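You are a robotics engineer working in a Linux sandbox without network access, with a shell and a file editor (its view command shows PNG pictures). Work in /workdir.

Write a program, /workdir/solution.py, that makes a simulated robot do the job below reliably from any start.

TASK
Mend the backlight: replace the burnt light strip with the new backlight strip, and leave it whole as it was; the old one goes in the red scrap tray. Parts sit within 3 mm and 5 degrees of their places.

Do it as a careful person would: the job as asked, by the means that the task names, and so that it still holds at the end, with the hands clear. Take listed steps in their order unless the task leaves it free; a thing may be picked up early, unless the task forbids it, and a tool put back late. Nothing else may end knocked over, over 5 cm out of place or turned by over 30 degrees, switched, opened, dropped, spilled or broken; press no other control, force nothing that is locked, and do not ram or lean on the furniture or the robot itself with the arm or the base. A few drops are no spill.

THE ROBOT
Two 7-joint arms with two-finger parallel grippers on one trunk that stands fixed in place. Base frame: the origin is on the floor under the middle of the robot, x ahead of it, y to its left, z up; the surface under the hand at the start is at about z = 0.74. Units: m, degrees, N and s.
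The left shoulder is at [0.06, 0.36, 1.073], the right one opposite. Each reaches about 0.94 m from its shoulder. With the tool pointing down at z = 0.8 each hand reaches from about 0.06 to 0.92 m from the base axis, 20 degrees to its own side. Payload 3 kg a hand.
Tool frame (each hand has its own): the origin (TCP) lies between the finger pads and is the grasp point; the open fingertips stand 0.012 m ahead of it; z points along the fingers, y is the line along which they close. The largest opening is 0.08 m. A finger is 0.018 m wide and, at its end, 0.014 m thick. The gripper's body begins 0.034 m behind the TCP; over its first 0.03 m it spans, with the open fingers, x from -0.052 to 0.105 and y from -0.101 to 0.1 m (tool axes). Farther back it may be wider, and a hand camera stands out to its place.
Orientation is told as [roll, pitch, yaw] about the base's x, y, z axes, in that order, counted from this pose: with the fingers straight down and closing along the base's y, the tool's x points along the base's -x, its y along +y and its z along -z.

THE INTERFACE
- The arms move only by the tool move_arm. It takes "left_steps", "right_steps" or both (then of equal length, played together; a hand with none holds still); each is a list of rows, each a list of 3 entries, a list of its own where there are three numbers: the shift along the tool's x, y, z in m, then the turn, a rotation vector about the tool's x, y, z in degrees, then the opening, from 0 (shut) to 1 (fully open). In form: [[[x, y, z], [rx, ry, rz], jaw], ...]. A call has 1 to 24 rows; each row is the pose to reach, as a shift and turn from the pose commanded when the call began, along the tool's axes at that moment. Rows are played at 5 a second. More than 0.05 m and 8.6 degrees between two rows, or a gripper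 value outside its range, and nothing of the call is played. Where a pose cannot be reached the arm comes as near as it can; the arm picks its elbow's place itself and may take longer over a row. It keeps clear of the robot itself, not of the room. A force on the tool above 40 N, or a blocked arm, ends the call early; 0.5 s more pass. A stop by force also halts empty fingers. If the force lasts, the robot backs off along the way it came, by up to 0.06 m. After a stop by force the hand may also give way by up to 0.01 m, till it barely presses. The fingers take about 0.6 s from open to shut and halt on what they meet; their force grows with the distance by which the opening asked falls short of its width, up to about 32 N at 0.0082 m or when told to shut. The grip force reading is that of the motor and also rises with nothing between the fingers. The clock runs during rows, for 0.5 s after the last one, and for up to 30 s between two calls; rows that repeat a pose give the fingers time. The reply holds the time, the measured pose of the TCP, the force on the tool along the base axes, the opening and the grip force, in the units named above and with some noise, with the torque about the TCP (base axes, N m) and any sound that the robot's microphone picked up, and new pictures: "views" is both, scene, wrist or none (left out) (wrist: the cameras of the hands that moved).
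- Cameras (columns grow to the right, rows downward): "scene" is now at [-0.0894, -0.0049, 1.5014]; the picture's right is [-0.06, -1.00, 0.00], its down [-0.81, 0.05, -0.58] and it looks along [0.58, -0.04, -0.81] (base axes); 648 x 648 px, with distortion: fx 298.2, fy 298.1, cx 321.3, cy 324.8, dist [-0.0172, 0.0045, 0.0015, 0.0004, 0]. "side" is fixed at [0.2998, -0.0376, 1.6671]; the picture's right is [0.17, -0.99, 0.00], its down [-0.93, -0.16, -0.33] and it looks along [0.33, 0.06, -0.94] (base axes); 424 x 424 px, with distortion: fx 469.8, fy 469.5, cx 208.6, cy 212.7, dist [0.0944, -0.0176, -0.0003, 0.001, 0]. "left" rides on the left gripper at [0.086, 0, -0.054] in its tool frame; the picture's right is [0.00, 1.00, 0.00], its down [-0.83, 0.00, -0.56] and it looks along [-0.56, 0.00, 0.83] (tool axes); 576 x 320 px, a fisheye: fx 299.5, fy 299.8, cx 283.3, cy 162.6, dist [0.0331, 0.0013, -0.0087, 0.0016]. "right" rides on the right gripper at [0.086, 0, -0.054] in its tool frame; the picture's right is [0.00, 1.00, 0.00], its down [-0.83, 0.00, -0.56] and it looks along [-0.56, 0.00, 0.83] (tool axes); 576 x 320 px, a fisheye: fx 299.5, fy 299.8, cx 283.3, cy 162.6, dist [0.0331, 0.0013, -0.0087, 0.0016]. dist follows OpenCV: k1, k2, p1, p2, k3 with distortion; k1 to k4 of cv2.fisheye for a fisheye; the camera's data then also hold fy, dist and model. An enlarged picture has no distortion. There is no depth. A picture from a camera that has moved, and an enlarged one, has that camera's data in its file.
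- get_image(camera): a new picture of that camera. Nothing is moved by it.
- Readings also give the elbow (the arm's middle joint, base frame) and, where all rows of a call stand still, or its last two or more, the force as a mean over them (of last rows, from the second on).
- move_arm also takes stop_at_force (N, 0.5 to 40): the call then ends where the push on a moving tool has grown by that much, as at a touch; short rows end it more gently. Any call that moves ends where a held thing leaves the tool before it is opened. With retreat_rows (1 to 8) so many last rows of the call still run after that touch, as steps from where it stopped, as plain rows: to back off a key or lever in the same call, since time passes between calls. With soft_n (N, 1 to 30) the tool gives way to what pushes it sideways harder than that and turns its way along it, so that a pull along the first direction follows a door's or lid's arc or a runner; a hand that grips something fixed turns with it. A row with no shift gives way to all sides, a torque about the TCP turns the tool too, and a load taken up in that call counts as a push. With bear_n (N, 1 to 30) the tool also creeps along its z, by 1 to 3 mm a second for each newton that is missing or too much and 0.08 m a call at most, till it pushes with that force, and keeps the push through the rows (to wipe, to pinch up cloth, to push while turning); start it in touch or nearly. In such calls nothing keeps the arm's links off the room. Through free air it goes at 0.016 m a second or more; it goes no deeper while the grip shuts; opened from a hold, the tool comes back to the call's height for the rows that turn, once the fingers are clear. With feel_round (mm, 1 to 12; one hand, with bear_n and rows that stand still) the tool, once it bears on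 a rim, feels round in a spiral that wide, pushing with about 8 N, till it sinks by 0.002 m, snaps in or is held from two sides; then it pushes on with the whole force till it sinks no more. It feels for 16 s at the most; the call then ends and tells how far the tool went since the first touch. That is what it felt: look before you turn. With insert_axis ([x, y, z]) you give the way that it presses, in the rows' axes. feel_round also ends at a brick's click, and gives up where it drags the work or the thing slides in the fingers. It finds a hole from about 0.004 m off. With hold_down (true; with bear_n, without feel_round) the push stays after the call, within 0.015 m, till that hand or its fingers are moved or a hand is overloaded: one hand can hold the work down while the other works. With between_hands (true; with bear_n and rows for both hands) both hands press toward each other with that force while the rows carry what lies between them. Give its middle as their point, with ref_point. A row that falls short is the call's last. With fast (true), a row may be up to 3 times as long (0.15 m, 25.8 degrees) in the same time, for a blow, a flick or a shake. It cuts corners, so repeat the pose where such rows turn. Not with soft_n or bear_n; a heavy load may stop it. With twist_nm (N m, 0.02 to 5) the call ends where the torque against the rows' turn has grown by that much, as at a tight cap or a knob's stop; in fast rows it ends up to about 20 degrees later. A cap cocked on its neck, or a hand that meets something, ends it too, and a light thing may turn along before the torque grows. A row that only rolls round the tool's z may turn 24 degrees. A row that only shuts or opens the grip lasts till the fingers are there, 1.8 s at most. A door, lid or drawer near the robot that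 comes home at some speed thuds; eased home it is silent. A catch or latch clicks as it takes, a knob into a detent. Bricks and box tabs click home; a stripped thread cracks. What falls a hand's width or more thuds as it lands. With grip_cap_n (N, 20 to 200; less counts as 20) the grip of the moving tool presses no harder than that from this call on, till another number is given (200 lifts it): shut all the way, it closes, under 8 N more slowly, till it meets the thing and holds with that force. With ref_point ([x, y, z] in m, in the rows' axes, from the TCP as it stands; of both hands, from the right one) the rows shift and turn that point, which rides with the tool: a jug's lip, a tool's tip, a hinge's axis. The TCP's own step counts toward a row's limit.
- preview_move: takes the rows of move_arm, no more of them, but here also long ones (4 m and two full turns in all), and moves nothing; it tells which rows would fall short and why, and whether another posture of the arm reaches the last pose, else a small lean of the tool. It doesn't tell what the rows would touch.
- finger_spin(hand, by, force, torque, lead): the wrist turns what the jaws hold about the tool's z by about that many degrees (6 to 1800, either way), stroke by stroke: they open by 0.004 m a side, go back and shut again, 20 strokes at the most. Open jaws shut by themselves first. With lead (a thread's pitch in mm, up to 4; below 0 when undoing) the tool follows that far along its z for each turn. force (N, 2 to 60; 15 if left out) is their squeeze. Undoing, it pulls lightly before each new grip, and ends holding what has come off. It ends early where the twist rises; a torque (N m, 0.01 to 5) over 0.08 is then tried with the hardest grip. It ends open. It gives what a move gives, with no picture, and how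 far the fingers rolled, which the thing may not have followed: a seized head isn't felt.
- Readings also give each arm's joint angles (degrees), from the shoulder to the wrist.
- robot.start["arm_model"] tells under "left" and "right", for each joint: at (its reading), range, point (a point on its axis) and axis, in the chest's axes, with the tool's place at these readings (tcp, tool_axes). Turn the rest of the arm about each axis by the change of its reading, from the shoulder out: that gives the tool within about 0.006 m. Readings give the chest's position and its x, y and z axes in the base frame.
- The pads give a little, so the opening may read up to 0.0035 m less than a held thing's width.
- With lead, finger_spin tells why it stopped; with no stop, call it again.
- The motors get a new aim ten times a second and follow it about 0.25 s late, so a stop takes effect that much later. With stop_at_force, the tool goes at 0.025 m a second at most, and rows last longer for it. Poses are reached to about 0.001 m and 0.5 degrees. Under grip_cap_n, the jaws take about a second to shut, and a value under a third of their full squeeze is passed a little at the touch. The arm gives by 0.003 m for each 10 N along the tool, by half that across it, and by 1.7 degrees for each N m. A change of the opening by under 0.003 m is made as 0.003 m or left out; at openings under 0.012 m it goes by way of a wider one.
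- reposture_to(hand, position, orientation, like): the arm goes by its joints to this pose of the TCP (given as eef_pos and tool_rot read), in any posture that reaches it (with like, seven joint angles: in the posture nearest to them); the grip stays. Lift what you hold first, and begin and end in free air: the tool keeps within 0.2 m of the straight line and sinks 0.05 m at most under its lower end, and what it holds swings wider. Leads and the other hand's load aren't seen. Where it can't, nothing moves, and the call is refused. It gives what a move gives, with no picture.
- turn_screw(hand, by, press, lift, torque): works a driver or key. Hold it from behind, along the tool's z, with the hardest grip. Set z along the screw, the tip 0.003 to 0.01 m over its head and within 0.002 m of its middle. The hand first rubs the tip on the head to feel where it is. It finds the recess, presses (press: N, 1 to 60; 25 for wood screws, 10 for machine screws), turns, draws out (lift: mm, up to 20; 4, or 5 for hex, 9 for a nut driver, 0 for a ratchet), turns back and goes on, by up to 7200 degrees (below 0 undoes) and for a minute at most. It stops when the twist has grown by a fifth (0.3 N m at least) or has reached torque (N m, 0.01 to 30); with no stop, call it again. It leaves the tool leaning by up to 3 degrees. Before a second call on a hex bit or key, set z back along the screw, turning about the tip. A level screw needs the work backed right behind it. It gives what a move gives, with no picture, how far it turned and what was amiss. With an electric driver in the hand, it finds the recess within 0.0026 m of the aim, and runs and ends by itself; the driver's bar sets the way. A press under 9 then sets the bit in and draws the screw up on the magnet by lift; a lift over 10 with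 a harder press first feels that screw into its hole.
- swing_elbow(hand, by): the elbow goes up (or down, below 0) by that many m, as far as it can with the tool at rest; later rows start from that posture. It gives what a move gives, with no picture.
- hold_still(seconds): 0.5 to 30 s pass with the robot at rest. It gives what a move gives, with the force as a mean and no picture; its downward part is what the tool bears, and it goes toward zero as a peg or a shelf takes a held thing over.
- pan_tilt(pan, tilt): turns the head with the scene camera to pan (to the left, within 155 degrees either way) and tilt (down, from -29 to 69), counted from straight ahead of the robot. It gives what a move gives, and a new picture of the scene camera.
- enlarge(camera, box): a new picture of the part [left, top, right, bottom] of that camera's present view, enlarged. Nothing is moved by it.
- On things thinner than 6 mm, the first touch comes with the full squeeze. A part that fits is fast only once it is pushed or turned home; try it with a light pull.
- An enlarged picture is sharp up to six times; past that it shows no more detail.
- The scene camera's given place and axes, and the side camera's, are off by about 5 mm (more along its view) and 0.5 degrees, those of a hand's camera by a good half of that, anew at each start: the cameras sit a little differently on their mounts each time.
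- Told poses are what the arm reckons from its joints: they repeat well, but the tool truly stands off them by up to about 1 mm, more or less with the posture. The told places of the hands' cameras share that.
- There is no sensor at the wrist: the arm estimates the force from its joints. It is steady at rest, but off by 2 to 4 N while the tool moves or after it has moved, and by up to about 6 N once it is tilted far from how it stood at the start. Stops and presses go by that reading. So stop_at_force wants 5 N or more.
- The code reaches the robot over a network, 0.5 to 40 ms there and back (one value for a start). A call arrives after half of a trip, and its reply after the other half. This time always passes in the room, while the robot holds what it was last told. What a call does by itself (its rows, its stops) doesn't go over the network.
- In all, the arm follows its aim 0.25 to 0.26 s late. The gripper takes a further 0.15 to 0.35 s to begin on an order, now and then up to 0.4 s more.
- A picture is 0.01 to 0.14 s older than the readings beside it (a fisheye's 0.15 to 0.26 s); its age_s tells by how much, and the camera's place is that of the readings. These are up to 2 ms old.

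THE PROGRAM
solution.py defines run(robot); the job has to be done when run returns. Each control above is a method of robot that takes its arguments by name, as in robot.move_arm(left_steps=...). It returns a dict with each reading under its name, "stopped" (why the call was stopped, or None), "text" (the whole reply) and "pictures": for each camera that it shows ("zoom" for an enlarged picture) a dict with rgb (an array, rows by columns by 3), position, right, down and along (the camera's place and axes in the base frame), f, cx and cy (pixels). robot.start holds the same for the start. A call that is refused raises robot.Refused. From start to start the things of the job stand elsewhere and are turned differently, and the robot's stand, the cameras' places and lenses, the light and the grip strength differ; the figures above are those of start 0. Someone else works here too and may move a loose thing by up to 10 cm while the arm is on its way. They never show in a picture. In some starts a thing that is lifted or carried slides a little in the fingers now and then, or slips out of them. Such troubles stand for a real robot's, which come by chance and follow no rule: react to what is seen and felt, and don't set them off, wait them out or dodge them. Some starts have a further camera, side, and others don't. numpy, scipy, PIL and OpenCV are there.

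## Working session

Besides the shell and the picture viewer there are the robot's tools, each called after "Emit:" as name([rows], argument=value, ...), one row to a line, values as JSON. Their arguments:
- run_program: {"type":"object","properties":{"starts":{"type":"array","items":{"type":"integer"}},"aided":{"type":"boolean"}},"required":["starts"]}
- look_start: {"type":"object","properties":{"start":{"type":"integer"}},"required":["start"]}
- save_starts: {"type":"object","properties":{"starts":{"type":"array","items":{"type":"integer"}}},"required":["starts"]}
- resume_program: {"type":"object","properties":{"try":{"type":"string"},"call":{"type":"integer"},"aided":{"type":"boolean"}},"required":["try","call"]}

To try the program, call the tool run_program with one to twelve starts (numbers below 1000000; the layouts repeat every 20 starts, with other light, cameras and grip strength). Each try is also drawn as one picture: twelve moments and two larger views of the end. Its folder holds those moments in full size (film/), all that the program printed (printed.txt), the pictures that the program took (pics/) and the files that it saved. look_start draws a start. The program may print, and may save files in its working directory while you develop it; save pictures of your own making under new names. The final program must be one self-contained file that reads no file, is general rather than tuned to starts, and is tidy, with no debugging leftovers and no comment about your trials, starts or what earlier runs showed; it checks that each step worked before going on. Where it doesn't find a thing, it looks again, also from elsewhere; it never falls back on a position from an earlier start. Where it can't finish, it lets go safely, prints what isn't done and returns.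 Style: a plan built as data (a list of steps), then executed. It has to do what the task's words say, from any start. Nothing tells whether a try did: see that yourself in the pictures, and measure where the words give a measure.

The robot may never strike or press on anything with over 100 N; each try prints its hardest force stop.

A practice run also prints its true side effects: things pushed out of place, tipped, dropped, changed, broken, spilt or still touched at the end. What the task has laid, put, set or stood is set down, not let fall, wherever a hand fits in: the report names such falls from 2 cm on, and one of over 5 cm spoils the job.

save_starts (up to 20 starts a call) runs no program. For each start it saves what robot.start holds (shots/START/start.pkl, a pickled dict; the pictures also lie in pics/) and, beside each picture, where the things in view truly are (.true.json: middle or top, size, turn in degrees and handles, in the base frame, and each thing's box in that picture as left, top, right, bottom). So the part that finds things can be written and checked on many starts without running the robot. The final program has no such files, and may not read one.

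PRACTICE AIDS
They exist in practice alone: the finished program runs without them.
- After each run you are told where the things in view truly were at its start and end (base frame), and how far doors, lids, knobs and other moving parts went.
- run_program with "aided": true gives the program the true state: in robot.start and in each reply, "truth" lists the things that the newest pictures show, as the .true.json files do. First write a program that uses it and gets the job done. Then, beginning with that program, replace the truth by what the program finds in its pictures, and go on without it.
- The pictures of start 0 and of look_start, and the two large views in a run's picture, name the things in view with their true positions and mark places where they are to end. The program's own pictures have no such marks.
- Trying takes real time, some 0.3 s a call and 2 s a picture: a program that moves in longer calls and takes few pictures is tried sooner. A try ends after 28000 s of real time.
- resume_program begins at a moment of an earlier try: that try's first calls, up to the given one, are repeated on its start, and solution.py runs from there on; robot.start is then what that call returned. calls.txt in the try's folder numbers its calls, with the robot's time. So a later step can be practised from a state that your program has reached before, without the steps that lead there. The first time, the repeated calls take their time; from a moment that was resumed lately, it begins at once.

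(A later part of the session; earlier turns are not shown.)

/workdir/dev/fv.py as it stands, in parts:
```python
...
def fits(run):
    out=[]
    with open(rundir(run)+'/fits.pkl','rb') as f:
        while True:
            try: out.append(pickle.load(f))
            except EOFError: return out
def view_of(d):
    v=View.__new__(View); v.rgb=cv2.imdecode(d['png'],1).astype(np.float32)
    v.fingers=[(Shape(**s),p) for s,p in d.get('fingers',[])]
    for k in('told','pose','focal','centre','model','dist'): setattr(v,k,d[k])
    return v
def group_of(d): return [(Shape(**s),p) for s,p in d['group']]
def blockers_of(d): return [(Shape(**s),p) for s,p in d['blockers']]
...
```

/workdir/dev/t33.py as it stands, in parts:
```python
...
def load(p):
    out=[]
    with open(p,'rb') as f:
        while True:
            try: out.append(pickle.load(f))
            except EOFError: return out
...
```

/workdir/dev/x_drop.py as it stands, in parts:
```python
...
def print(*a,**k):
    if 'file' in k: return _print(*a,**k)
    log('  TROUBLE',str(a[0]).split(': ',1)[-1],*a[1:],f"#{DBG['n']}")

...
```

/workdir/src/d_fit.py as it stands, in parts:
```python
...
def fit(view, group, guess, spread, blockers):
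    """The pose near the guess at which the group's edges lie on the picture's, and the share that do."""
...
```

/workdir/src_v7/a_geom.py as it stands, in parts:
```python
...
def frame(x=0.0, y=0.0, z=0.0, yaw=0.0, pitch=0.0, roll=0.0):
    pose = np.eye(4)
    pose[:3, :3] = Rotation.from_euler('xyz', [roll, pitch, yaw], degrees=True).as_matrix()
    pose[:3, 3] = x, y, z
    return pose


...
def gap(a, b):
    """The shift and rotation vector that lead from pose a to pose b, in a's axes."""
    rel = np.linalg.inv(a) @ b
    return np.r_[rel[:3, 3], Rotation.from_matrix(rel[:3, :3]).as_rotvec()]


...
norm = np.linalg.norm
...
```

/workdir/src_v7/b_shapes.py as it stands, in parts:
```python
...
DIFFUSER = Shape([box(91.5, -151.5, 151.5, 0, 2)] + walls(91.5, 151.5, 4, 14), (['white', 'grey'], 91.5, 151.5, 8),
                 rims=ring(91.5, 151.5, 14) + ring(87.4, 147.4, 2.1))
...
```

```bash
cd /workdir && cat > dev/t51.py <<'EOF'
import sys,pickle,glob,numpy as np
from multiprocessing import Pool
src=open('/workdir/dev/fv.py').read().split("def overlay")[0]; exec(src)
cv2.setNumThreads(1)
def one(d):
    out=[]
    with open(d+'/fits.pkl','rb') as f:
        k=-1
        while True:
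            try: e=pickle.load(f); k+=1
            except EOFError: return out
            if not e['group'][0][0]['voids'] or abs(e['spread'][0]-.003)>1e-6: continue
            v=view_of(e); gr=group_of(e); bl=blockers_of(e)
            dif=[b for b in bl if len(b[0].boxes)==len(DIFFUSER.boxes) and abs(b[0].boxes[0][1][0]-.0915)<1e-5 and norm(gap(e['guess']@frame(z=.027),b[1])[:3])<.001]
            if not dif: continue
            p,s=fit(v,gr+[(DIFFUSER,frame(z=.027))],e['guess'],e['spread'],[b for b in bl if b is not dif[0]])
            t=[t for t in e['truth'] if 'backlight pan' in t['name'] and not t.get('old')]
            T=(np.array(t[0]['centre'][:2])-p[:2,3])*1e3 if t else [np.nan]*2
            out.append((d[-11:],k,np.r_[len(gr),gap(e['result'],p)[[0,1,5]]*[1e3,1e3,57],e['support'],s,T]))
ds=[d for r in (29,33,34,38) for d in sorted(glob.glob(f'/workdir/runs/{r:03d}_*'))]
with Pool(2) as p: R=[r for x in p.map(one,ds,1) for r in x]
A=np.array([r[2] for r in R]); np.set_printoptions(precision=2,suppress=True,linewidth=200)
for c in range(1,6):
    B=A[A[:,0]==c]; print(c,len(B)); print(np.nanpercentile(B[:,1:],[2,50,98],axis=0))
for n,k,a in R:
    if abs(a[1:3]).max()>1 or a[5]<.75: print(n,k,a)
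EOF
time OMP_NUM_THREADS=1 OPENBLAS_NUM_THREADS=1 timeout 560 python dev/t51.py
```

```text
1 74
[[-0.11 -3.44 -0.14  0.85  0.68 -1.39 -1.26]
 [ 0.08  0.01 -0.01  0.99  0.74  0.   -0.14]
 [ 0.44  0.57  0.05  1.    0.79  1.01  1.36]]
2 60
[[-0.27 -0.31 -0.08  0.86  0.71 -0.7  -1.29]
 [ 0.09  0.15 -0.01  0.98  0.76 -0.08 -0.12]
 [ 0.41  0.56  0.23  1.    0.9   1.07  1.05]]
3 63
[[-0.06 -0.35 -0.07  0.86  0.79 -1.26 -1.1 ]
 [ 0.03  0.07 -0.    0.95  0.88 -0.23 -0.16]
 [ 0.05  0.58  0.05  1.    0.91  0.49  0.98]]
4 62
[[-0.03 -0.05 -0.1   0.93  0.85 -0.9  -1.  ]
 [ 0.02  0.02 -0.01  0.97  0.93 -0.21 -0.13]
 [ 0.12  0.64  0.01  0.99  0.99  0.6   0.57]]
5 108
[[-0.02 -0.04 -0.02  0.91  0.91 -0.97 -1.33]
 [ 0.01  0.02 -0.    0.97  0.96 -0.21 -0.15]
 [ 0.03  0.04  0.01  1.    0.99  0.4   0.67]]
033_start31 25 [ 2.    0.09 -0.15  0.01  0.95  0.72 -0.21  1.07]
033_start31 30 [1.   0.12 0.   0.03 0.92 0.72 0.15 1.36]
033_start31 52 [ 1.    0.03  0.49 -0.02  1.    0.73  0.03  1.33]
033_start32 25 [ 2.    0.06  0.38 -0.03  0.91  0.72 -0.43 -0.39]
033_start32 30 [ 1.    0.17  0.23 -0.04  0.91  0.7  -0.94 -0.14]
033_start32 52 [ 1.    0.16  0.33 -0.12  0.99  0.69 -0.21 -1.06]
033_start32 64 [ 2.    0.29  0.   -0.03  0.97  0.74 -0.52 -0.24]
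033_start33 25 [ 2.    0.09 -0.01 -0.02  0.88  0.72 -0.58  0.15]
033_start33 30 [ 1.    0.48 -0.11  0.04  0.88  0.68 -1.31 -0.28]
033_start34 32 [ 2.   -0.    0.17 -0.04  0.94  0.73 -0.08 -1.3 ]
033_start34 59 [ 1.    0.2   0.3  -0.05  0.99  0.75 -0.29 -0.06]
033_start35 30 [ 1.    0.17 -0.23  0.01  0.94  0.75  0.78  1.21]
033_start36 30 [ 1.    0.23  0.02 -0.05  1.    0.74  0.25 -0.92]
033_start36 52 [ 1.    0.3   0.48 -0.05  0.99  0.75   nan   nan]
033_start38 25 [ 2.    0.1   0.24 -0.04  0.91  0.72  0.43  0.11]
033_start38 30 [1.   0.16 0.04 0.   0.91 0.7  0.06 0.55]
033_start38 52 [ 1.    0.02 -0.03  0.    0.99  0.73  0.7   0.11]
033_start38 59 [ 2.    0.2  -0.04  0.04  0.96  0.74  0.5   0.1 ]
033_start40 25 [ 2.    0.04  0.36 -0.08  0.85  0.69  0.39 -0.05]
033_start40 30 [ 1.   -0.11  0.25 -0.06  0.97  0.74  0.57  0.03]
033_start40 54 [ 1.    0.23 -0.08  0.04  0.99  0.74   nan   nan]
033_start40 68 [ 1.    3.45 -0.    0.02  0.34  0.11   nan   nan]
/034_start0 4 [ 5.    0.   -0.    0.01  0.73  0.73 -2.35 -8.22]
/034_start0 32 [ 2.   -0.08  0.51 -0.03  0.9   0.73 -1.53  3.33]
/034_start0 41 [ 1.   -0.03  0.33  0.05  0.84  0.7  -2.04  4.34]
/034_start1 36 [ 2.   -0.01 -0.08 -0.04  0.94  0.73 -0.    0.09]
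/034_start1 45 [ 1.    0.19 -0.12 -0.01  0.97  0.74  0.12  0.84]
/034_start2 40 [ 2.    0.3  -0.1   0.02  0.92  0.73  0.91  0.67]
/034_start2 50 [ 1.   -0.02  0.49 -0.03  0.9   0.72  1.15 -0.03]
/034_start2 148 [ 1.   -0.09 -3.41 -0.07  0.99  0.72   nan   nan]
/034_start2 174 [ 1.   -0.06 -0.15 -0.04  1.    0.74   nan   nan]
/034_start2 184 [ 1.   -0.08 -3.42 -0.06  1.    0.72   nan   nan]
/034_start2 200 [ 1.   -0.1  -3.44 -0.07  1.    0.74   nan   nan]
/034_start2 209 [ 1.   -0.1  -3.43 -0.07  1.    0.74   nan   nan]
/034_start2 219 [ 1.   -0.1  -3.43 -0.07  0.99  0.74   nan   nan]
/034_start2 228 [ 1.   -0.11 -3.42 -0.08  0.99  0.73   nan   nan]
/034_start2 230 [ 1.   -0.1  -3.43 -0.07  0.99  0.74   nan   nan]
/034_start3 32 [ 2.   -0.04  0.48 -0.06  0.92  0.72 -0.7   0.01]
/034_start3 98 [ 1.    0.19  0.36 -0.03  0.99  0.73 -0.9  -0.74]
/034_start3 228 [ 1.    0.06  0.07 -0.09  0.86  0.72 -0.26 -0.23]
/034_start3 237 [ 1.    0.08 -0.03 -0.08  1.    0.71 -0.14 -0.41]
/034_start3 257 [ 1.    0.08 -0.04 -0.08  1.    0.71 -0.26 -0.5 ]
/034_start3 283 [ 1.    0.09 -0.02 -0.08  1.    0.72 -0.    0.08]
/034_start3 293 [ 1.    0.09 -0.01 -0.09  0.97  0.72 -0.21  0.19]
/034_start3 319 [ 1.    0.34  0.57 -0.13  1.    0.69 -1.16 -0.1 ]
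/034_start3 321 [ 1.    0.32 -3.44 -0.15  0.99  0.68 -1.4   0.05]
/034_start3 330 [ 1.    0.33 -3.46 -0.15  0.97  0.69 -1.3  -0.17]
/034_start4 25 [ 2.    0.24 -0.2   0.01  0.94  0.74 -0.03  0.83]
/034_start4 37 [ 1.    0.25 -0.14  0.    0.92  0.71 -0.75  0.92]
/034_start4 159 [ 1.   -0.03  0.24 -0.04  0.99  0.74 -0.03  0.23]
/034_start4 166 [ 2.    0.25  0.23 -0.05  1.    0.74 -0.1  -0.15]
/034_start4 182 [ 2.    0.26  0.24 -0.06  1.    0.74 -0.28 -0.21]
/034_start5 25 [ 2.   -0.11  0.07 -0.03  0.85  0.71 -0.43 -0.28]
/034_start5 30 [ 1.   -0.02  0.17 -0.04  0.9   0.72  0.25  0.75]
/034_start6 39 [ 2.   -0.07  0.5  -0.03  0.97  0.74  0.29 -0.61]
/034_start6 51 [ 1.    0.12  0.51  0.    0.96  0.74 -0.38 -0.58]
/034_start8 30 [ 2.    0.06  0.47 -0.05  0.93  0.73  0.76 -0.04]
/034_start8 42 [ 1.    0.17  0.24  0.01  0.91  0.73  0.74 -0.25]
/034_start9 41 [ 1.    0.12  0.41  0.04  0.99  0.75 -0.38 -0.18]
/038_start1 84 [ 2.   -0.09 -0.06 -0.    0.92  0.73  0.38  0.04]
/038_start1 96 [ 1.    0.12 -0.08  0.02  0.92  0.74 -0.12  0.4 ]
/038_start1 137 [ 1.    0.04  0.11 -0.01  0.99  0.74   nan   nan]
038_start13 72 [ 2.    0.06  0.15 -0.01  0.93  0.73 -0.28 -0.12]
038_start13 77 [ 1.    0.1  -0.03  0.03  0.99  0.75 -0.25 -0.13]
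038_start18 65 [ 2.    0.01  0.44 -0.03  0.96  0.74  0.44 -1.17]
038_start18 70 [ 1.    0.39 -0.1  -0.01  0.9   0.7  -0.32 -0.43]
038_start18 92 [ 1.    0.01 -0.01 -0.    0.99  0.74  0.05 -0.45]
038_start18 99 [ 2.    0.12  0.02 -0.01  0.97  0.75 -0.05 -0.55]
/038_start2 65 [ 2.    0.16  0.54 -0.12  0.97  0.71  0.36 -0.48]
/038_start2 70 [ 1.    0.23  0.7  -0.12  0.98  0.69  0.36 -0.58]
/038_start5 72 [ 2.   -0.12  0.44 -0.07  0.88  0.72  0.34  0.15]
/038_start5 77 [ 1.    0.02  0.57 -0.01  0.92  0.71 -0.05 -0.03]
/038_start5 155 [ 1.    0.05 -3.42 -0.03  0.99  0.72   nan   nan]
/038_start9 65 [ 2.    0.04  0.57 -0.02  0.99  0.74 -0.35 -0.53]
/038_start9 70 [ 1.    0.21  0.55  0.01  0.99  0.74 -0.31 -0.36]
real	0m31.651s
user	0m57.778s
sys	0m2.059s
```

```bash
cd /workdir && ls && wc -l src/*.py && cat src/a_geom.py src/b_shapes.py
```

```text
dev
e1.py
e10.py
e11.py
e12.py
e13.py
e14.py
e2.py
e20.py
e3.py
e4.py
e5.py
e6.py
e7.py
e8.py
e9.py
lg.py
lg.sh
lib.py
lst.py
mk.sh
mkd.sh
pics
runs
sheet.py
shots
solution.py
src
src_v1
src_v2
src_v3
src_v4
src_v5
src_v6
src_v7
start0
tr.py
v
   58 src/a_geom.py
  119 src/b_shapes.py
   56 src/c_view.py
  131 src/d_fit.py
   93 src/e_spot.py
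  197 src/f_arm.py
  760 src/g_job.py
 1414 total
"""Mend the backlight: open it, swap the burnt light strip for the new one, close it again."""
import itertools
from contextlib import suppress
from dataclasses import dataclass, field, replace

import cv2
import numpy as np
from scipy.optimize import least_squares, linprog
from scipy.spatial import ConvexHull
from scipy.spatial.transform import Rotation

MM = 0.001
DEG = np.pi / 180


# ---------------------------------------------------------------- poses (4 x 4 matrices)

def frame(x=0.0, y=0.0, z=0.0, yaw=0.0, pitch=0.0, roll=0.0):
    pose = np.eye(4)
    pose[:3, :3] = Rotation.from_euler('xyz', [roll, pitch, yaw], degrees=True).as_matrix()
    pose[:3, 3] = x, y, z
    return pose


def nudge(step):
    """The pose of a shift (m) and a rotation vector (rad), six numbers in all."""
    pose = np.eye(4)
    pose[:3, :3] = Rotation.from_rotvec(step[3:]).as_matrix()
    pose[:3, 3] = step[:3]
    return pose


def gap(a, b):
    """The shift and rotation vector that lead from pose a to pose b, in a's axes."""
    rel = np.linalg.inv(a) @ b
    return np.r_[rel[:3, 3], Rotation.from_matrix(rel[:3, :3]).as_rotvec()]


def apply(pose, points):
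    return np.asarray(points) @ pose[:3, :3].T + pose[:3, 3]


def raised(pose, height):
    return frame(z=height) @ pose


def yaw_of(pose):
    return np.degrees(np.arctan2(pose[1, 0], pose[0, 0]))


def level(pose, z=None):
    """The pose without its tilt, and at another height if one is given."""
    return frame(pose[0, 3], pose[1, 3], pose[2, 3] if z is None else z, yaw_of(pose))


inv = np.linalg.inv
norm = np.linalg.norm
DOWN = frame(pitch=180)                     # the tool with its fingers straight down


# ---------------------------------------------------------------- shapes
# Each shape has its origin under its middle and its length along y. Sizes are given in mm.

def box(half_x, y0, y1, z0, z1, x=0):
    """The low and the high corner of a box."""
    return np.array([(x - half_x, y0, z0), (x + half_x, y1, z1)]) * MM


def corners(block):
    return np.array(list(itertools.product(*block.T)))


def circle(radius, z, y=0, count=16):
    angles = np.linspace(0, 2 * np.pi, count, endpoint=False)
    return np.c_[radius * np.cos(angles), y + radius * np.sin(angles), np.full(count, z)] * MM


def walls(half_x, half_y, thick, top, notch=0):
    """Four walls, less a notch to either side of the long ones' middle."""
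    return ([box(thick / 2, *span, 0, top, side * (half_x - thick / 2))
             for side in (-1, 1) for span in ((-half_y, -notch), (notch, half_y))]
            + [box(half_x, y, y + thick, 0, top) for y in (-half_y, half_y - thick)])


def ring(half_x, half_y, z, notch=0):
    """The sides of a rectangle, anticlockwise, less a notch to either side of each one's middle."""
    sides = []
    for quarter, (across, along) in enumerate([(half_x, half_y), (half_y, half_x)] * 2):
        for a, b in ((-along, -notch), (notch, along)):
            sides.append(apply(frame(yaw=90 * quarter), np.array([(across, a, z), (across, b, z)]) * MM))
    return sides


@dataclass
class Shape:
    """boxes hide what is behind them. patch tells how the shape shows from afar: its colours, and the half width,
    half length and height of a rectangle that has them. hulls are convex pieces that show by their outline;
    rims are edges that are brighter on their left than on their right; voids are lines with no such edge.
    A side seen at a slope under gloss mirrors what is round it, and so counts as background."""
    boxes: list
    patch: tuple = None
    hulls: list = field(default_factory=list)
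    rims: list = field(default_factory=list)
    voids: list = field(default_factory=list)
    gloss: float = 0.0

    @property
    def feet(self):
        """Points, 2.5 mm apart at most, that cover the ground under the shape."""
        xs, ys = (np.linspace(-half, half, int(half / 1.25) + 2) for half in self.patch[1:3])
        return np.stack(np.meshgrid(xs, ys, 0), -1).reshape(-1, 3) * MM

    def outline(self, eye):
        segments = []
        for hull in map(ConvexHull, self.hulls):
            facing = hull.equations @ [*eye, 1] > self.gloss * eye[2]
            for face, corner in np.argwhere(facing[:, None] & ~facing[hull.neighbors]):
                segments.append(hull.points[np.delete(hull.simplices[face], corner)])
        return segments

    def hides(self, eye, points):
        """Which of the points the shape hides from the eye; all in the shape's own axes."""
        rays, hidden = np.where(np.abs(points - eye) < 1e-9, 1e-9, points - eye).T, np.zeros(len(points), bool)
        for low, high in self.boxes:
            a, b = (low + 0.05 * MM - eye)[:, None] / rays, (high - 0.05 * MM - eye)[:, None] / rays
            enter, leave = np.minimum(a, b).max(0), np.maximum(a, b).min(0)
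            hidden |= (enter < leave) & (enter < 1) & (leave > 0)
        return hidden


def relief(points, things, floor):
    """The height of the top of what stands at each point: one of things, a list of (shape, pose), or the floor."""
    heights = np.full(len(points), floor)
    for shape, pose in things:
        local, boxes = apply(inv(pose), points)[:, None, :2], np.array(shape.boxes)
        over = ((local >= boxes[:, 0, :2]) & (local <= boxes[:, 1, :2])).all(2)
        heights = np.maximum(heights, np.max(over * (boxes[:, 1, 2] + pose[2, 3]), 1))
    return heights


def settle(shape, pose, things, floor):
    """The pose in which a shape comes to rest on things or on the floor; it may slope the ways in which it is long."""
    ground = relief(apply(level(pose), shape.feet), things, floor)
    limits = [(-0.36, 0.36) if half > 20 else (0, 0) for half in shape.patch[1:3]] + [(0, None)]
    across, along, height = linprog([0, 0, 1], -(shape.feet + (0, 0, 1)), -ground, bounds=limits).x
    return level(pose, height) @ frame(pitch=-np.arctan(across) / DEG, roll=np.arctan(along) / DEG)


def bar_shape(length):
    block = box(5.9, -length / 2, length / 2, 0, 11.9)
    return Shape([block], (['black', 'slate'], 6, length / 2, 9), [corners(block)], gloss=0.3)


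def disc(radius, z, y):
    return np.vstack([circle(radius * 1.04, z, y, 8), [(0, y * MM, (z + 0.01) * MM)]])


LENSES = (-104, -52, 0, 52, 104)
PINS = (78, -26)
ROWS = (-55, 0, 55)

PAN = Shape([box(95, -155, 155, 0, 4)] + walls(95, 155, 8, 27) + walls(95, 155, 3, 41, 20)
            + [box(7, -132, 132, 0, 9, x) for x in ROWS],
            (['white'], 84, 144, 33), rims=ring(95, 155, 41, 26), voids=ring(98.7, 158.7, 41, 26))
OPEN_PAN = replace(PAN, patch=(['white', 'grey'], 96, 156, 38))
LEDGE = Shape([box(95, -155, 155, 0, 27)])          # what bears the diffuser
DIFFUSER = Shape([box(91.5, -151.5, 151.5, 0, 2)] + walls(91.5, 151.5, 4, 14), (['white', 'grey'], 91.5, 151.5, 8),
                 rims=ring(91.5, 151.5, 14) + ring(87.4, 147.4, 2.1))
TRAY = Shape([box(42.5, -152.5, 152.5, 0, 4)] + walls(42.5, 152.5, 2, 22), (['red'], 43, 153, 13),
             [corners(box(42, -152, 152, 4, 22))])
LONG_BAR, SHORT_BAR = bar_shape(280), bar_shape(160)
CAP = Shape([box(4, -4, 4, 0, 10)], (['blue', 'navy'], 5.5, 5.5, 8),
            [np.vstack([circle(6.4, 0), circle(6.4, 10), circle(0.9, 15.6)])])
STRIP = Shape([box(8.5, -132, 132, 0, 2), box(7, 118, 130, 0, 10)] + [box(6, y - 6, y + 6, 0, 6.5) for y in LENSES],
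              (['white', 'tan'], 8.5, 132, 3),
              [corners(box(8.5, -132, 132, 0, 2))] + [disc(1.6, 6.9, y) for y in LENSES] + [disc(2.1, 2.05, y) for y in PINS])
RESTS = Shape([box(15, y - 4, y + 4, -10, 0) for y in (-94, 0, 94)], (['tan'], 15, 98, 0))
```

```bash
cd /workdir && cat src/c_view.py src/d_fit.py src/e_spot.py
```

```text
# ---------------------------------------------------------------- pictures

def camera_frame(picture, origin):
    """The pose with the axes of a picture's camera and this origin."""
    axes = Rotation.from_matrix(np.transpose([picture['right'], picture['down'], picture['along']]))
    return nudge(np.r_[origin, axes.as_rotvec()])


class View:
    """A picture and its camera, at the told pose unless a better one is known.

    fingers is what of the robot shows in the picture, as a list of (shape, pose)."""

    def __init__(self, picture, pose=None, fingers=()):
        self.rgb, self.fingers = picture['rgb'].astype(np.float32), list(fingers)
        self.pose = camera_frame(picture, picture['position']) if pose is None else pose
        self.focal = np.array([picture['f'], picture.get('fy', picture['f'])])
        self.centre = np.array([picture['cx'], picture['cy']])
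        self.model, self.dist = picture.get('model'), picture.get('dist')

    @property
    def eye(self):
        return self.pose[:3, 3]

    def project(self, points):
        """Pixels of points in the base frame; far outside the picture for what is behind the lens."""
        local = apply(inv(self.pose), points)
        flat = local[..., :2] / np.maximum(local[..., 2:], 1e-4)
        radius = np.maximum(norm(flat, axis=-1, keepdims=True), 1e-9)
        if self.model == 'fisheye':
            angle = np.arctan(radius)
            flat = flat * angle * np.polyval([*self.dist[::-1], 1], angle ** 2) / radius
        elif self.model:
            k1, k2, p1, p2, k3 = self.dist
            x, y, r2 = flat[..., :1], flat[..., 1:], np.minimum(radius ** 2, 4)
            flat = flat * np.polyval([k3, k2, k1, 1], r2) + np.concatenate(
                [2 * p1 * x * y + p2 * (r2 + 2 * x * x), p1 * (r2 + 2 * y * y) + 2 * p2 * x * y], -1)
        return np.where(local[..., 2:] > 0.005, flat * self.focal + self.centre, -1e4)

    def shows(self, pixels, margin=0):
        limit = np.array(self.rgb.shape[1::-1]) - 1 - margin
        return ((pixels >= margin) & (pixels <= limit)).all(-1)

    def sees(self, points, things):
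        """Which of the points are in the picture and not hidden by things, a list of (shape, pose)."""
        seen = self.shows(self.project(points), 3)
        for shape, pose in self.fingers + things:
            seen[seen] = ~shape.hides(apply(inv(pose), self.eye), apply(inv(pose), points[seen]))
        return seen


def sample(image, pixels):
    """The image's values at an array of rows by columns of pixel places."""
    return cv2.remap(image, pixels.astype(np.float32), None, cv2.INTER_CUBIC, borderMode=cv2.BORDER_REPLICATE)


# ---------------------------------------------------------------- fitting shapes to pictures

class Edges:
    """The edges of a group of shapes that a view shows, as points in the group's own axes.

    group and blockers are lists of (shape, pose): in the group's axes, and in the base frame."""

    def __init__(self, view, group, pose, blockers, voids=False):
        self.view = view
        rows = []
        for shape, place in group:
            eye = apply(inv(pose @ place), view.eye)
            for segments, signed in ((shape.outline(eye), 0), (shape.rims, 1), (shape.voids * voids, -1)):
                for start, end in (apply(place, segment) for segment in segments):
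                    count = int(np.ceil(norm(end - start) / (6 * MM)))
                    step = (end - start) / count
                    rows += [[*(start + (k + 0.5) * step), *step, signed] for k in range(count)]
        rows = np.array(rows)
        seen = view.sees(apply(pose, rows[:, :3]), blockers + [(shape, pose @ place) for shape, place in group])
        self.points, steps, self.signed, self.void = rows[seen, :3], rows[seen, 3:6], rows[seen, 6:] != 0, rows[seen, 6:] < 0
        self.crosswise = np.abs(steps[:, 1]) < 0.7 * norm(steps, axis=1)
        spread = np.linspace(-0.45, 0.45, 9)[:, None]
        self.runs = view.project(apply(pose, self.points[:, None] + steps[:, None] * spread))
        along = self.runs[:, -1] - self.runs[:, 0]
        self.normals = along[:, ::-1] * [1, -1] / (norm(along, axis=1, keepdims=True) + 1e-9)
        self.places = np.sum(self.runs[:, 4] * self.normals, 1)
        self.weights = np.zeros(len(self.points))

    def contrast(self, reach):
        """The picture's contrast across each edge point, from -reach to reach in half pixels."""
        offsets = np.arange(-reach - 0.5, reach + 0.6, 0.5)
        if not len(self.points):
            return np.zeros((0, len(offsets) - 2))
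        pixels = self.runs[:, :, None] + offsets[:, None] * self.normals[:, None, None]
        colours = sample(self.view.rgb, pixels.reshape(-1, len(offsets), 2)).reshape(*pixels.shape[:3], 3).mean(1)
        change = colours[:, 2:] - colours[:, :-2]
        wrong_way = self.signed & (change[..., 0] < 0)
        gain = np.maximum(1, 120 / (35 + colours[:, 1:-1].mean(2)))
        return norm(change, axis=2) * gain * ~wrong_way * self.view.shows(pixels[:, 4, 1:-1], 1)

    def match(self, reach):
        """Tie each point to the clearest edge of the picture near it, and weigh it by that edge's contrast."""
        contrast = self.contrast(reach + 0.5)
        left, mid, right = contrast[:, :-2], contrast[:, 1:-1], contrast[:, 2:]
        offsets = np.arange(-reach, reach + 0.1, 0.5)
        merit = np.where((mid > left) & (mid >= right), mid, 0) * np.exp(-(offsets / reach) ** 2)
        best = np.arange(len(mid)), merit.argmax(1)
        bend = np.minimum(left[best] - 2 * mid[best] + right[best], -1e-6)
        found = merit[best] > 0
        self.places = self.places + found * (offsets[best[1]] + 0.25 * (left[best] - right[best]) / bend)
        self.weights = found * np.clip((mid[best] - 5) / 30, 0, 1) ** 0.5
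        return self

    def misses(self, pose):
        """By how many pixels the points miss their places if the group has this pose."""
        return np.sum(self.view.project(apply(pose, self.points)) * self.normals, 1) - self.places

    def rates(self, pose):
        """How the misses change as the pose shifts and turns, one row for each of the six ways."""
        return np.array([self.misses(pose @ nudge(step)) - self.misses(pose) for step in np.eye(6) * 1e-5]) / 1e-5

    def hits(self, pose):
        """Which of the points lie on a clear edge."""
        return (self.weights > 0.4) & (np.abs(self.misses(pose)) < 1)

    def best_near(self, pose, spread):
        """The pose within twice the spread that lays most points on contrast."""
        reach = 30
        contrast = self.contrast(reach)
        merit = np.pad(np.where(self.void, -0.7, 1) * contrast / (contrast + 60), ((0, 0), (1, 1)))
        middle = frame(*self.points.mean(0)) if len(merit) else np.eye(4)
        moved = lambda step: pose @ middle @ nudge(step) @ inv(middle)
        rates = np.array([self.misses(moved(step)) / 1e-4 for step in np.eye(6) * 1e-4])
        grain = spread_of(0.4, 0.4, 1, 0.7, 0.3) * max(1, (self.view.eye[2] - pose[2, 3]) / 0.2)
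        counts = np.minimum(2 * spread / grain, 16).astype(int)
        steps = np.stack(np.meshgrid(*[np.linspace(-2 * s, 2 * s, 2 * n + 1) if n else [0] for s, n in zip(spread, counts)]),
                         -1).reshape(-1, 6)
        rows = np.arange(len(merit))
        scores = [merit[rows, np.clip(np.rint(2 * (part @ rates + reach) + 1), 0, 4 * reach + 2).astype(int)].sum(1)
                  for part in np.array_split(steps, 1 + len(steps) // 3000)]
        return moved(steps[np.argmax(np.concatenate(scores) - 0.1 * np.sum((steps / spread) ** 2, 1))])


def spread_of(x, y, z, tilt, turn, roll=None):
    """How far a pose may be off, from mm and degrees."""
    return np.array([x * MM, y * MM, z * MM, tilt * DEG, (tilt if roll is None else roll) * DEG, turn * DEG])


def fit(view, group, guess, spread, blockers):
    """The pose near the guess at which the group's edges lie on the picture's, and the share that do."""
    pose = Edges(view, group, guess, blockers, voids=True).best_near(guess, spread)
    for reach in (3, 2, 1.5):
        edges = Edges(view, group, pose, blockers).match(reach)
        rates = edges.rates(pose)
        for _ in range(6):
            misses = edges.misses(pose)
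            weighted = rates * edges.weights ** 2 / (0.6 ** 2 + misses ** 2)
            pose = pose @ nudge(np.linalg.solve(weighted @ rates.T + np.diag(spread ** -2.0),
                                                gap(pose, guess) / spread ** 2 - weighted @ misses))
    return pose, edges.hits(pose).sum() / max(len(edges.points), 6)


def ends_show(view, shape, pose, blockers):
    """Whether a fitted shape ends where it should: its sides fit just as well when it has slid along them."""
    edges = Edges(view, [(shape, np.eye(4))], pose, blockers).match(1.5)
    return 2 * edges.hits(pose)[edges.crosswise].sum() >= edges.crosswise.sum()


def best_of(fits):
    return max(fits, key=lambda result: result[1])


def calibrate(views, group, guess):
    """The true pose of a hand's camera in the axes of its supposed one, and the group's pose, from several views.

    Also gives the share of the edges that fit in the worst view."""
    spread = np.r_[spread_of(3, 3, 3, 0.3, 0.3), spread_of(20, 20, 0.1, 0.05, 5)]
    guesses = [guess @ frame(*shift) for shift in itertools.product((-0.006, 0.006), repeat=3)]
    poses, supports = zip(*[best_of(fit(view, group, near, spread_of(4, 4, 4, 0.3, 1.5), []) for near in guesses)
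                            for view in views])
    edges = [Edges(view, group, pose, []).match(2) for view, pose in zip(views, poses)]

    def costs(x):
        fix, pose = nudge(x[:6] * spread[:6]), guess @ nudge(x[6:] * spread[6:])
        seen_as = [view.pose @ inv(view.pose @ fix) @ pose for view in views]
        return np.concatenate([0.3 * e.weights * (e.misses(a) - e.misses(b)) for e, a, b in zip(edges, seen_as, poses)] + [x])

    x = least_squares(costs, np.zeros(12)).x * spread
    return nudge(x[:6]), guess @ nudge(x[6:]), min(supports)


# ---------------------------------------------------------------- spotting shapes by their colour
# Colours are logarithms of red over green, of blue over green and of brightness, less those of the green board.

COLOURS = dict(board=(0, 0, 0), shade=(0, 0, -0.5), table=(0.15, 0.29, 0.2), grey=(0.32, 0.13, 0.1), white=(0.33, 0.11, 0.78),
               black=(0.35, 0.13, -0.6), slate=(0.33, 0.11, -0.2), tan=(0.4, -0.14, 0.63), red=(1.18, 0, -0.2),
               blue=(0.03, 0.29, 0.42), navy=(0.03, 0.29, -0.2))
CELL = 2 * MM


def likeness(view, names):
    """For each pixel, how surely it has one of the named colours."""
    red, green, blue = cv2.split(np.log(cv2.GaussianBlur(view.rgb, (0, 0), 0.7) + 8))
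    tones = np.dstack([red - green, blue - green, (red + green + blue) / 3])
    board = (red < green - 0.15) & (blue < green) & (red + blue < 2 * green - 0.35)
    tones -= np.median(tones[board], 0) if board.mean() > 0.005 else (-0.33, -0.13, 4.6)
    distances = np.dstack([(tones - np.float32(colour)) ** 2 @ np.float32([100, 100, 11]) for colour in COLOURS.values()])
    odds = np.exp(distances.min(2, keepdims=True) - distances)
    return odds @ np.isin(list(COLOURS), names) / odds.sum(2)


def spot(view, shape, near, things, reach=0.15):
    """The level pose within reach of near, and at its height, where the shape shows best; and how well, from 0 to 1.

    What other things hide is left out, and so are those of its colour. Of its two ways round, it gives the nearer."""
    names, half_x, half_y, height = shape.patch
    count = int((np.hypot(half_x, half_y) + 12) * MM / CELL)
    cells = np.moveaxis(np.mgrid[-count:count + 1, -count:count + 1], 0, -1) * CELL / MM
    steps = np.arange(-reach - count * CELL, reach + count * CELL, CELL)
    places = near[:3, 3] + np.stack(np.meshgrid(steps, steps, height * MM, indexing='ij'), -1)[:, :, 0]
    alike = [(other, pose) for other, pose in things if other.patch[0][0] == names[0]]
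    seen = view.sees(places, things) & view.sees(2 * places - view.eye, alike)
    seen = cv2.erode(seen.astype(np.uint8), np.ones((5, 5)))
    signal = sample(likeness(view, names), view.project(places)) * seen - (0.5 if shape is CAP else 0.5 * seen)
    farness = np.hypot(steps[:, None], steps)
    farness = 0.4 * farness + (farness > reach)
    found = []
    for yaw in yaw_of(near) + (np.arange(-90, 90, 1.5) if half_y > half_x else np.zeros(1)):
        outside = np.max(np.abs(cells @ frame(yaw=yaw)[:2, :2]) - (half_x, half_y), -1)
        core = np.clip(0.5 - outside / 2, 0, 1)
        border = np.clip(4.5 - outside / 2, 0, 1) - core
        scores = cv2.filter2D(signal, -1, core / core.sum() - border / border.sum(), borderType=cv2.BORDER_CONSTANT)
        best = np.unravel_index(np.argmax(scores - farness), scores.shape)
        found.append((scores[best] - farness[best], frame(*places[best][:2], near[2, 3], yaw), scores[best]))
    return max(found, key=lambda entry: entry[0])[1:]


def yellowness(view, pose, points):
    """How yellow the view is at most of these points, given in mm in the axes of a pose."""
    colours = sample(view.rgb, view.project(apply(pose, np.array([points]) * MM)))[0] + 8
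    return np.median(np.log(colours[:, 0] / colours[:, 2]))


def plug_ahead(view, pose):
    """The pose of a strip, turned if need be so that the end with the tan plug lies at its +y."""
    plug = [(x, y, 10) for x in (-3, 0, 3) for y in (121, 124, 127)]
    return max((pose, pose @ frame(yaw=180)), key=lambda way: yellowness(view, way, plug))


def blue_patch(view, point):
    """The pixels, four to each of the picture's, of the blue patch that is nearest to a point; None if there is none."""
    window = view.project(point) + np.moveaxis(np.mgrid[-50:50:0.5, -50:50:0.5], 0, -1)
    blueness = cv2.GaussianBlur(np.log(np.maximum(sample(view.rgb, window), 0) + 8) @ [-1, -1, 2], (0, 0), 1.5)
    ground, top = np.percentile(blueness, (50, 97.5))
    count, labels = cv2.connectedComponents(np.uint8(blueness > max(ground + 0.2, (ground + top) / 2, top - 0.27)))
    patches = [window[labels == label] for label in range(1, count) if np.sum(labels == label) > 800]
    return min(patches, key=lambda patch: norm(patch.mean(0) - view.project(point)), default=None)


def outline_of(pixels):
    """The middle and the form of the outline round some pixels: Fourier terms of how far they reach each way."""
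    terms = np.fft.rfft(np.max(pixels @ circle(1 / MM, 0, count=48)[:, :2].T, 0)) / 24
    return np.array([terms[1].real, terms[1].imag]), terms[2:9] / terms[0]


def stance(view, patch, near):
    """How a support pin that shows as a patch lies, at the height of a pose near it.

    Gives its x and y, and the yaw that turns +y toward its tip, or None if it stands."""
    middle, form = outline_of(patch)

    def outline(place, yaw, tilt):
        pose = frame(*place, near[2, 3] + 0.0075, yaw or 0, roll=-tilt) @ frame(z=-0.0078)
        return outline_of(view.project(apply(pose, CAP.hulls[0])))

    def centred(*way):
        return least_squares(lambda place: outline(place, *way)[0] - middle, near[:2, 3], x_scale=MM).x

    place = centred(None, 0)
    ways = [(None, 0)] + list(itertools.product(range(-180, 180, 6), (90, 132)))        # on its side, or on its cone
    way = min(ways, key=lambda way: norm(outline(place, *way)[1] - form) + 0.01 * (way[1] > 0))
    return *centred(*way), way[0]
```

```bash
cd /workdir && cat src/f_arm.py
```

```text
# ---------------------------------------------------------------- the arms

SLOP = np.diag(spread_of(0.4, 0.4, 0.4, 0.15, 0.15) ** 2)       # how a tool's reading scatters round its aim


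class Trouble(Exception):
    """A step did not go as it should."""


class Link:
    """The robot, with its latest readings."""

    def __init__(self, robot):
        self.robot, self.readings, self.sounds = robot, robot.start, ''
        self.arms = Arm(self, 'left'), Arm(self, 'right')

    def call(self, control, **arguments):
        reply = getattr(self.robot, control)(**arguments)
        self.readings = {**self.readings, **reply}
        self.sounds += ''.join(line for line in reply['text'].splitlines() if line.startswith('heard'))
        return reply

    @property
    def snapped(self):
        """Whether a push fit has been heard to go on, and not to come off since."""
        return self.sounds.rfind('snap') > self.sounds.rfind('pop')

    def lose_aims(self):
        """After a stop, the poses commanded are the measured ones."""
        for arm in self.arms:
            arm.aim, arm.doubt = arm.pose, SLOP


class Arm:
    """One arm. aim is the pose last commanded, round which the tool sticks and slips; doubt is its covariance."""

    def __init__(self, link, side):
        self.link, self.side = link, side
        self.out = 1 if side == 'left' else -1
        self.model = link.robot.start['arm_model'][side]
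        self.shoulder = np.add(self.model['point'][0], link.readings['chest position'])
        self.aim, self.origin, self.doubt = self.pose, self.pose, SLOP
        self.opening = min(self.width, 0.08)
        picture = link.robot.start['pictures'][side]
        self.mount = inv(camera_frame(picture, self.pose[:3, 3])) @ View(picture).pose
        self.fix, self.board = np.eye(4), None

    def reading(self, name):
        return self.link.readings[f'{self.side}_{name}']

    @property
    def pose(self):
        return frame(*self.reading('eef_pos'), *self.reading('tool_rot')[::-1]) @ DOWN

    @property
    def width(self):
        return self.reading('gripper_width')

    @property
    def push(self):
        """The upward force on the tool."""
        return self.reading('wrist_force')[2]

    def advance(self, step, slop):
        """Note that the aim has made a step. A doubt of its axes turns into one of its place on the way."""
        back = inv(nudge(step))
        carry = np.kron(np.eye(2), back[:3, :3])
        carry[:3, 3:] = np.cross(np.eye(3), back[:3, 3]) @ back[:3, :3]
        self.aim, self.doubt = self.aim @ nudge(step), carry @ self.doubt @ carry.T + slop

    def move(self, goal, speed=0.2, rest=0, bump=False, **options):
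        """Go straight to a pose. Gives the reply; its 'stopped' is set only by a touch that was asked for."""
        while True:
            self.origin, way = self.aim, gap(self.aim, goal)
            count = int(np.ceil(max(norm(way[:3]) * 5 / speed, norm(way[3:]) / (8 * DEG), 0.5)))
            played = min(count, 24 - rest)
            shares = [k / count for k in range(1, played + 1)] + [1] * (rest if played == count else 0)
            rows = [[(way[:3] * share).tolist(), (way[3:] * share / DEG).tolist(), self.opening / 0.08] for share in shares]
            reply = self.link.call('move_arm', **{f'{self.side}_steps': rows}, **options)
            stopped = reply['stopped']
            if stopped and 'stop_at_force' in options and 'the force on the tool' in stopped:
                self.advance(way * (gap(self.aim, self.pose)[:3] @ way[:3]) / (way[:3] @ way[:3]), SLOP / 2)
                return reply
            if stopped or 'out of reach' in reply['text']:
                self.link.lose_aims()
                if bump and 'passed its limit' in str(stopped):
                    return reply
                raise Trouble(stopped or f'the {self.side} arm cannot reach')
            self.advance(way * played / count, SLOP / 25)
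            if played == count:
                return reply

    def trail(self):
        """The poses that the tool passed on the last 40 mm of its latest move."""
        back = gap(self.pose, self.origin)
        return [self.pose @ nudge(back * length / norm(back[:3])) for length in (0.01, 0.02, 0.03, 0.04) if length < norm(back[:3])]

    def glide(self, goal, speed=0.2, rest=0):
        """Move through free air, where the tool's reading also tells where the aim truly lies."""
        self.move(goal, speed, rest)
        miss = gap(self.aim, self.pose)
        if miss @ inv(self.doubt + SLOP) @ miss > 50:
            self.doubt = 30 * SLOP
        gain = self.doubt @ inv(self.doubt + SLOP)
        self.aim, self.doubt = self.aim @ nudge(gain @ miss), self.doubt - gain @ self.doubt

    def rise_to(self, height, speed=0.2):
        if self.aim[2, 3] < height:
            self.glide(raised(self.aim, height - self.aim[2, 3]), speed)

    def unfold(self, height):
        """Rise to a height, and draw away from the shoulder, near which the arm would meet itself."""
        with suppress(Trouble):
            self.rise_to(height, 0.1)
        away = (self.aim[:3, 3] - self.shoulder)[:2]
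        if norm(away) < 0.37:
            self.glide(frame(*away * (0.39 / norm(away) - 1), max(height - self.aim[2, 3], 0)) @ self.aim, 0.1)

    def travel(self, goal, height):
        """Go to a pose with the empty hand, crossing at this height or over it."""
        self.rise_to(height)
        if abs(gap(self.aim, goal)[5]) > 145 * DEG:         # the short way round may lie past the wrist's limit
            self.glide(frame(*self.aim[:3, 3], -55 * self.out) @ DOWN)
        if goal[2, 3] < height:
            self.glide(raised(goal, height - goal[2, 3]))
        self.glide(goal)

    def handy(self, pose):
        """Of a tool pose and the same half a turn round, the one that the wrist reaches with ease."""
        return pose if -40 <= -self.out * yaw_of(pose @ DOWN) < 140 else pose @ frame(yaw=180)

    def touch(self, goal, force=5, speed=0.008):
        """Feel the way to a pose; tells whether something was met."""
        return bool(self.move(goal, speed, stop_at_force=force)['stopped'])

    def set_jaws(self, opening):
        self.opening = opening
        for _ in range(3):
            if not self.move(self.aim, rest=1, bump=True)['stopped']:
                break

    def look(self):
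        """A picture from the hand's camera, once the hand is at rest.

        The camera's place is reckoned from the tool's, so that a steady error of that reading cancels out."""
        self.link.call('hold_still', seconds=0.6)
        picture = self.link.call('get_image', camera=self.side)['pictures'][self.side]
        return View(picture, camera_frame(picture, self.pose[:3, 3]) @ self.mount @ self.fix, [self.fingers()])

    def fingers(self):
        """The fingers, as something that hides what is behind them."""
        half = self.width / MM / 2
        boxes = [box(10, *sorted((side * (half - 1), side * (half + 17))), -12, 13) for side in (-1, 1)]
        boxes += [box(12, *sorted((side * (half + 3), side * (half + 45))), -50, -8) for side in (-1, 1)]
        return Shape(boxes), self.pose

    def links(self, angles):
        """The tool's pose and the places of the joints at these joint angles."""
        pose, joints = frame(*self.link.readings['chest position']), []
        for axis, point, turn in zip(self.model['axis'], self.model['point'], np.subtract(angles, self.model['at'])):
            joints.append(apply(pose, point))
            pose = pose @ frame(*point) @ nudge(np.r_[0, 0, 0, np.multiply(axis, turn * DEG)]) @ inv(frame(*point))
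        tool = frame(*self.model['tcp'])
        tool[:3, :3] = np.transpose(self.model['tool_axes'])
        return pose @ tool, joints

    def elbow_out_angles(self, goal):
        """Joint angles that reach a pose with the elbow swung 40 degrees away from the other arm."""
        def misses(angles):
            tool, joints = self.links(angles)
            reach, elbow = joints[5] - joints[1], joints[3] - joints[1]
            left = np.cross([0, 0, 1], reach)
            swing = np.arctan2(self.out * elbow @ left, elbow @ np.cross(reach / norm(reach), left))
            return np.r_[gap(tool, goal) * [1000, 1000, 1000, 300, 300, 300], 0.2 * (swing / DEG - 40)]

        low, high = np.transpose(self.model['range'])
        low[1] = 0
        start = [-10, 35, 40, 120, -35, 45, 20 + 0.9 * self.out * yaw_of(goal @ DOWN)]
        return least_squares(misses, start, bounds=(low + 4, high - 4)).x

    def swing(self, goal):
        """Go to a pose well above the work with the elbow out, which leaves room for the other arm."""
        orientation = Rotation.from_matrix((goal @ DOWN)[:3, :3]).as_euler('xyz', degrees=True)
        for _ in range(2):
            try:
                reply = self.link.call('reposture_to', hand=self.side, position=goal[:3, 3].tolist(),
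                                       orientation=orientation.tolist(), like=self.elbow_out_angles(goal).tolist())
            except self.link.robot.Refused:
                self.glide(goal)
                continue
            if reply['stopped']:
                self.link.lose_aims()
                raise Trouble(reply['stopped'])
            self.aim, self.doubt = goal, SLOP / 10
            return
```

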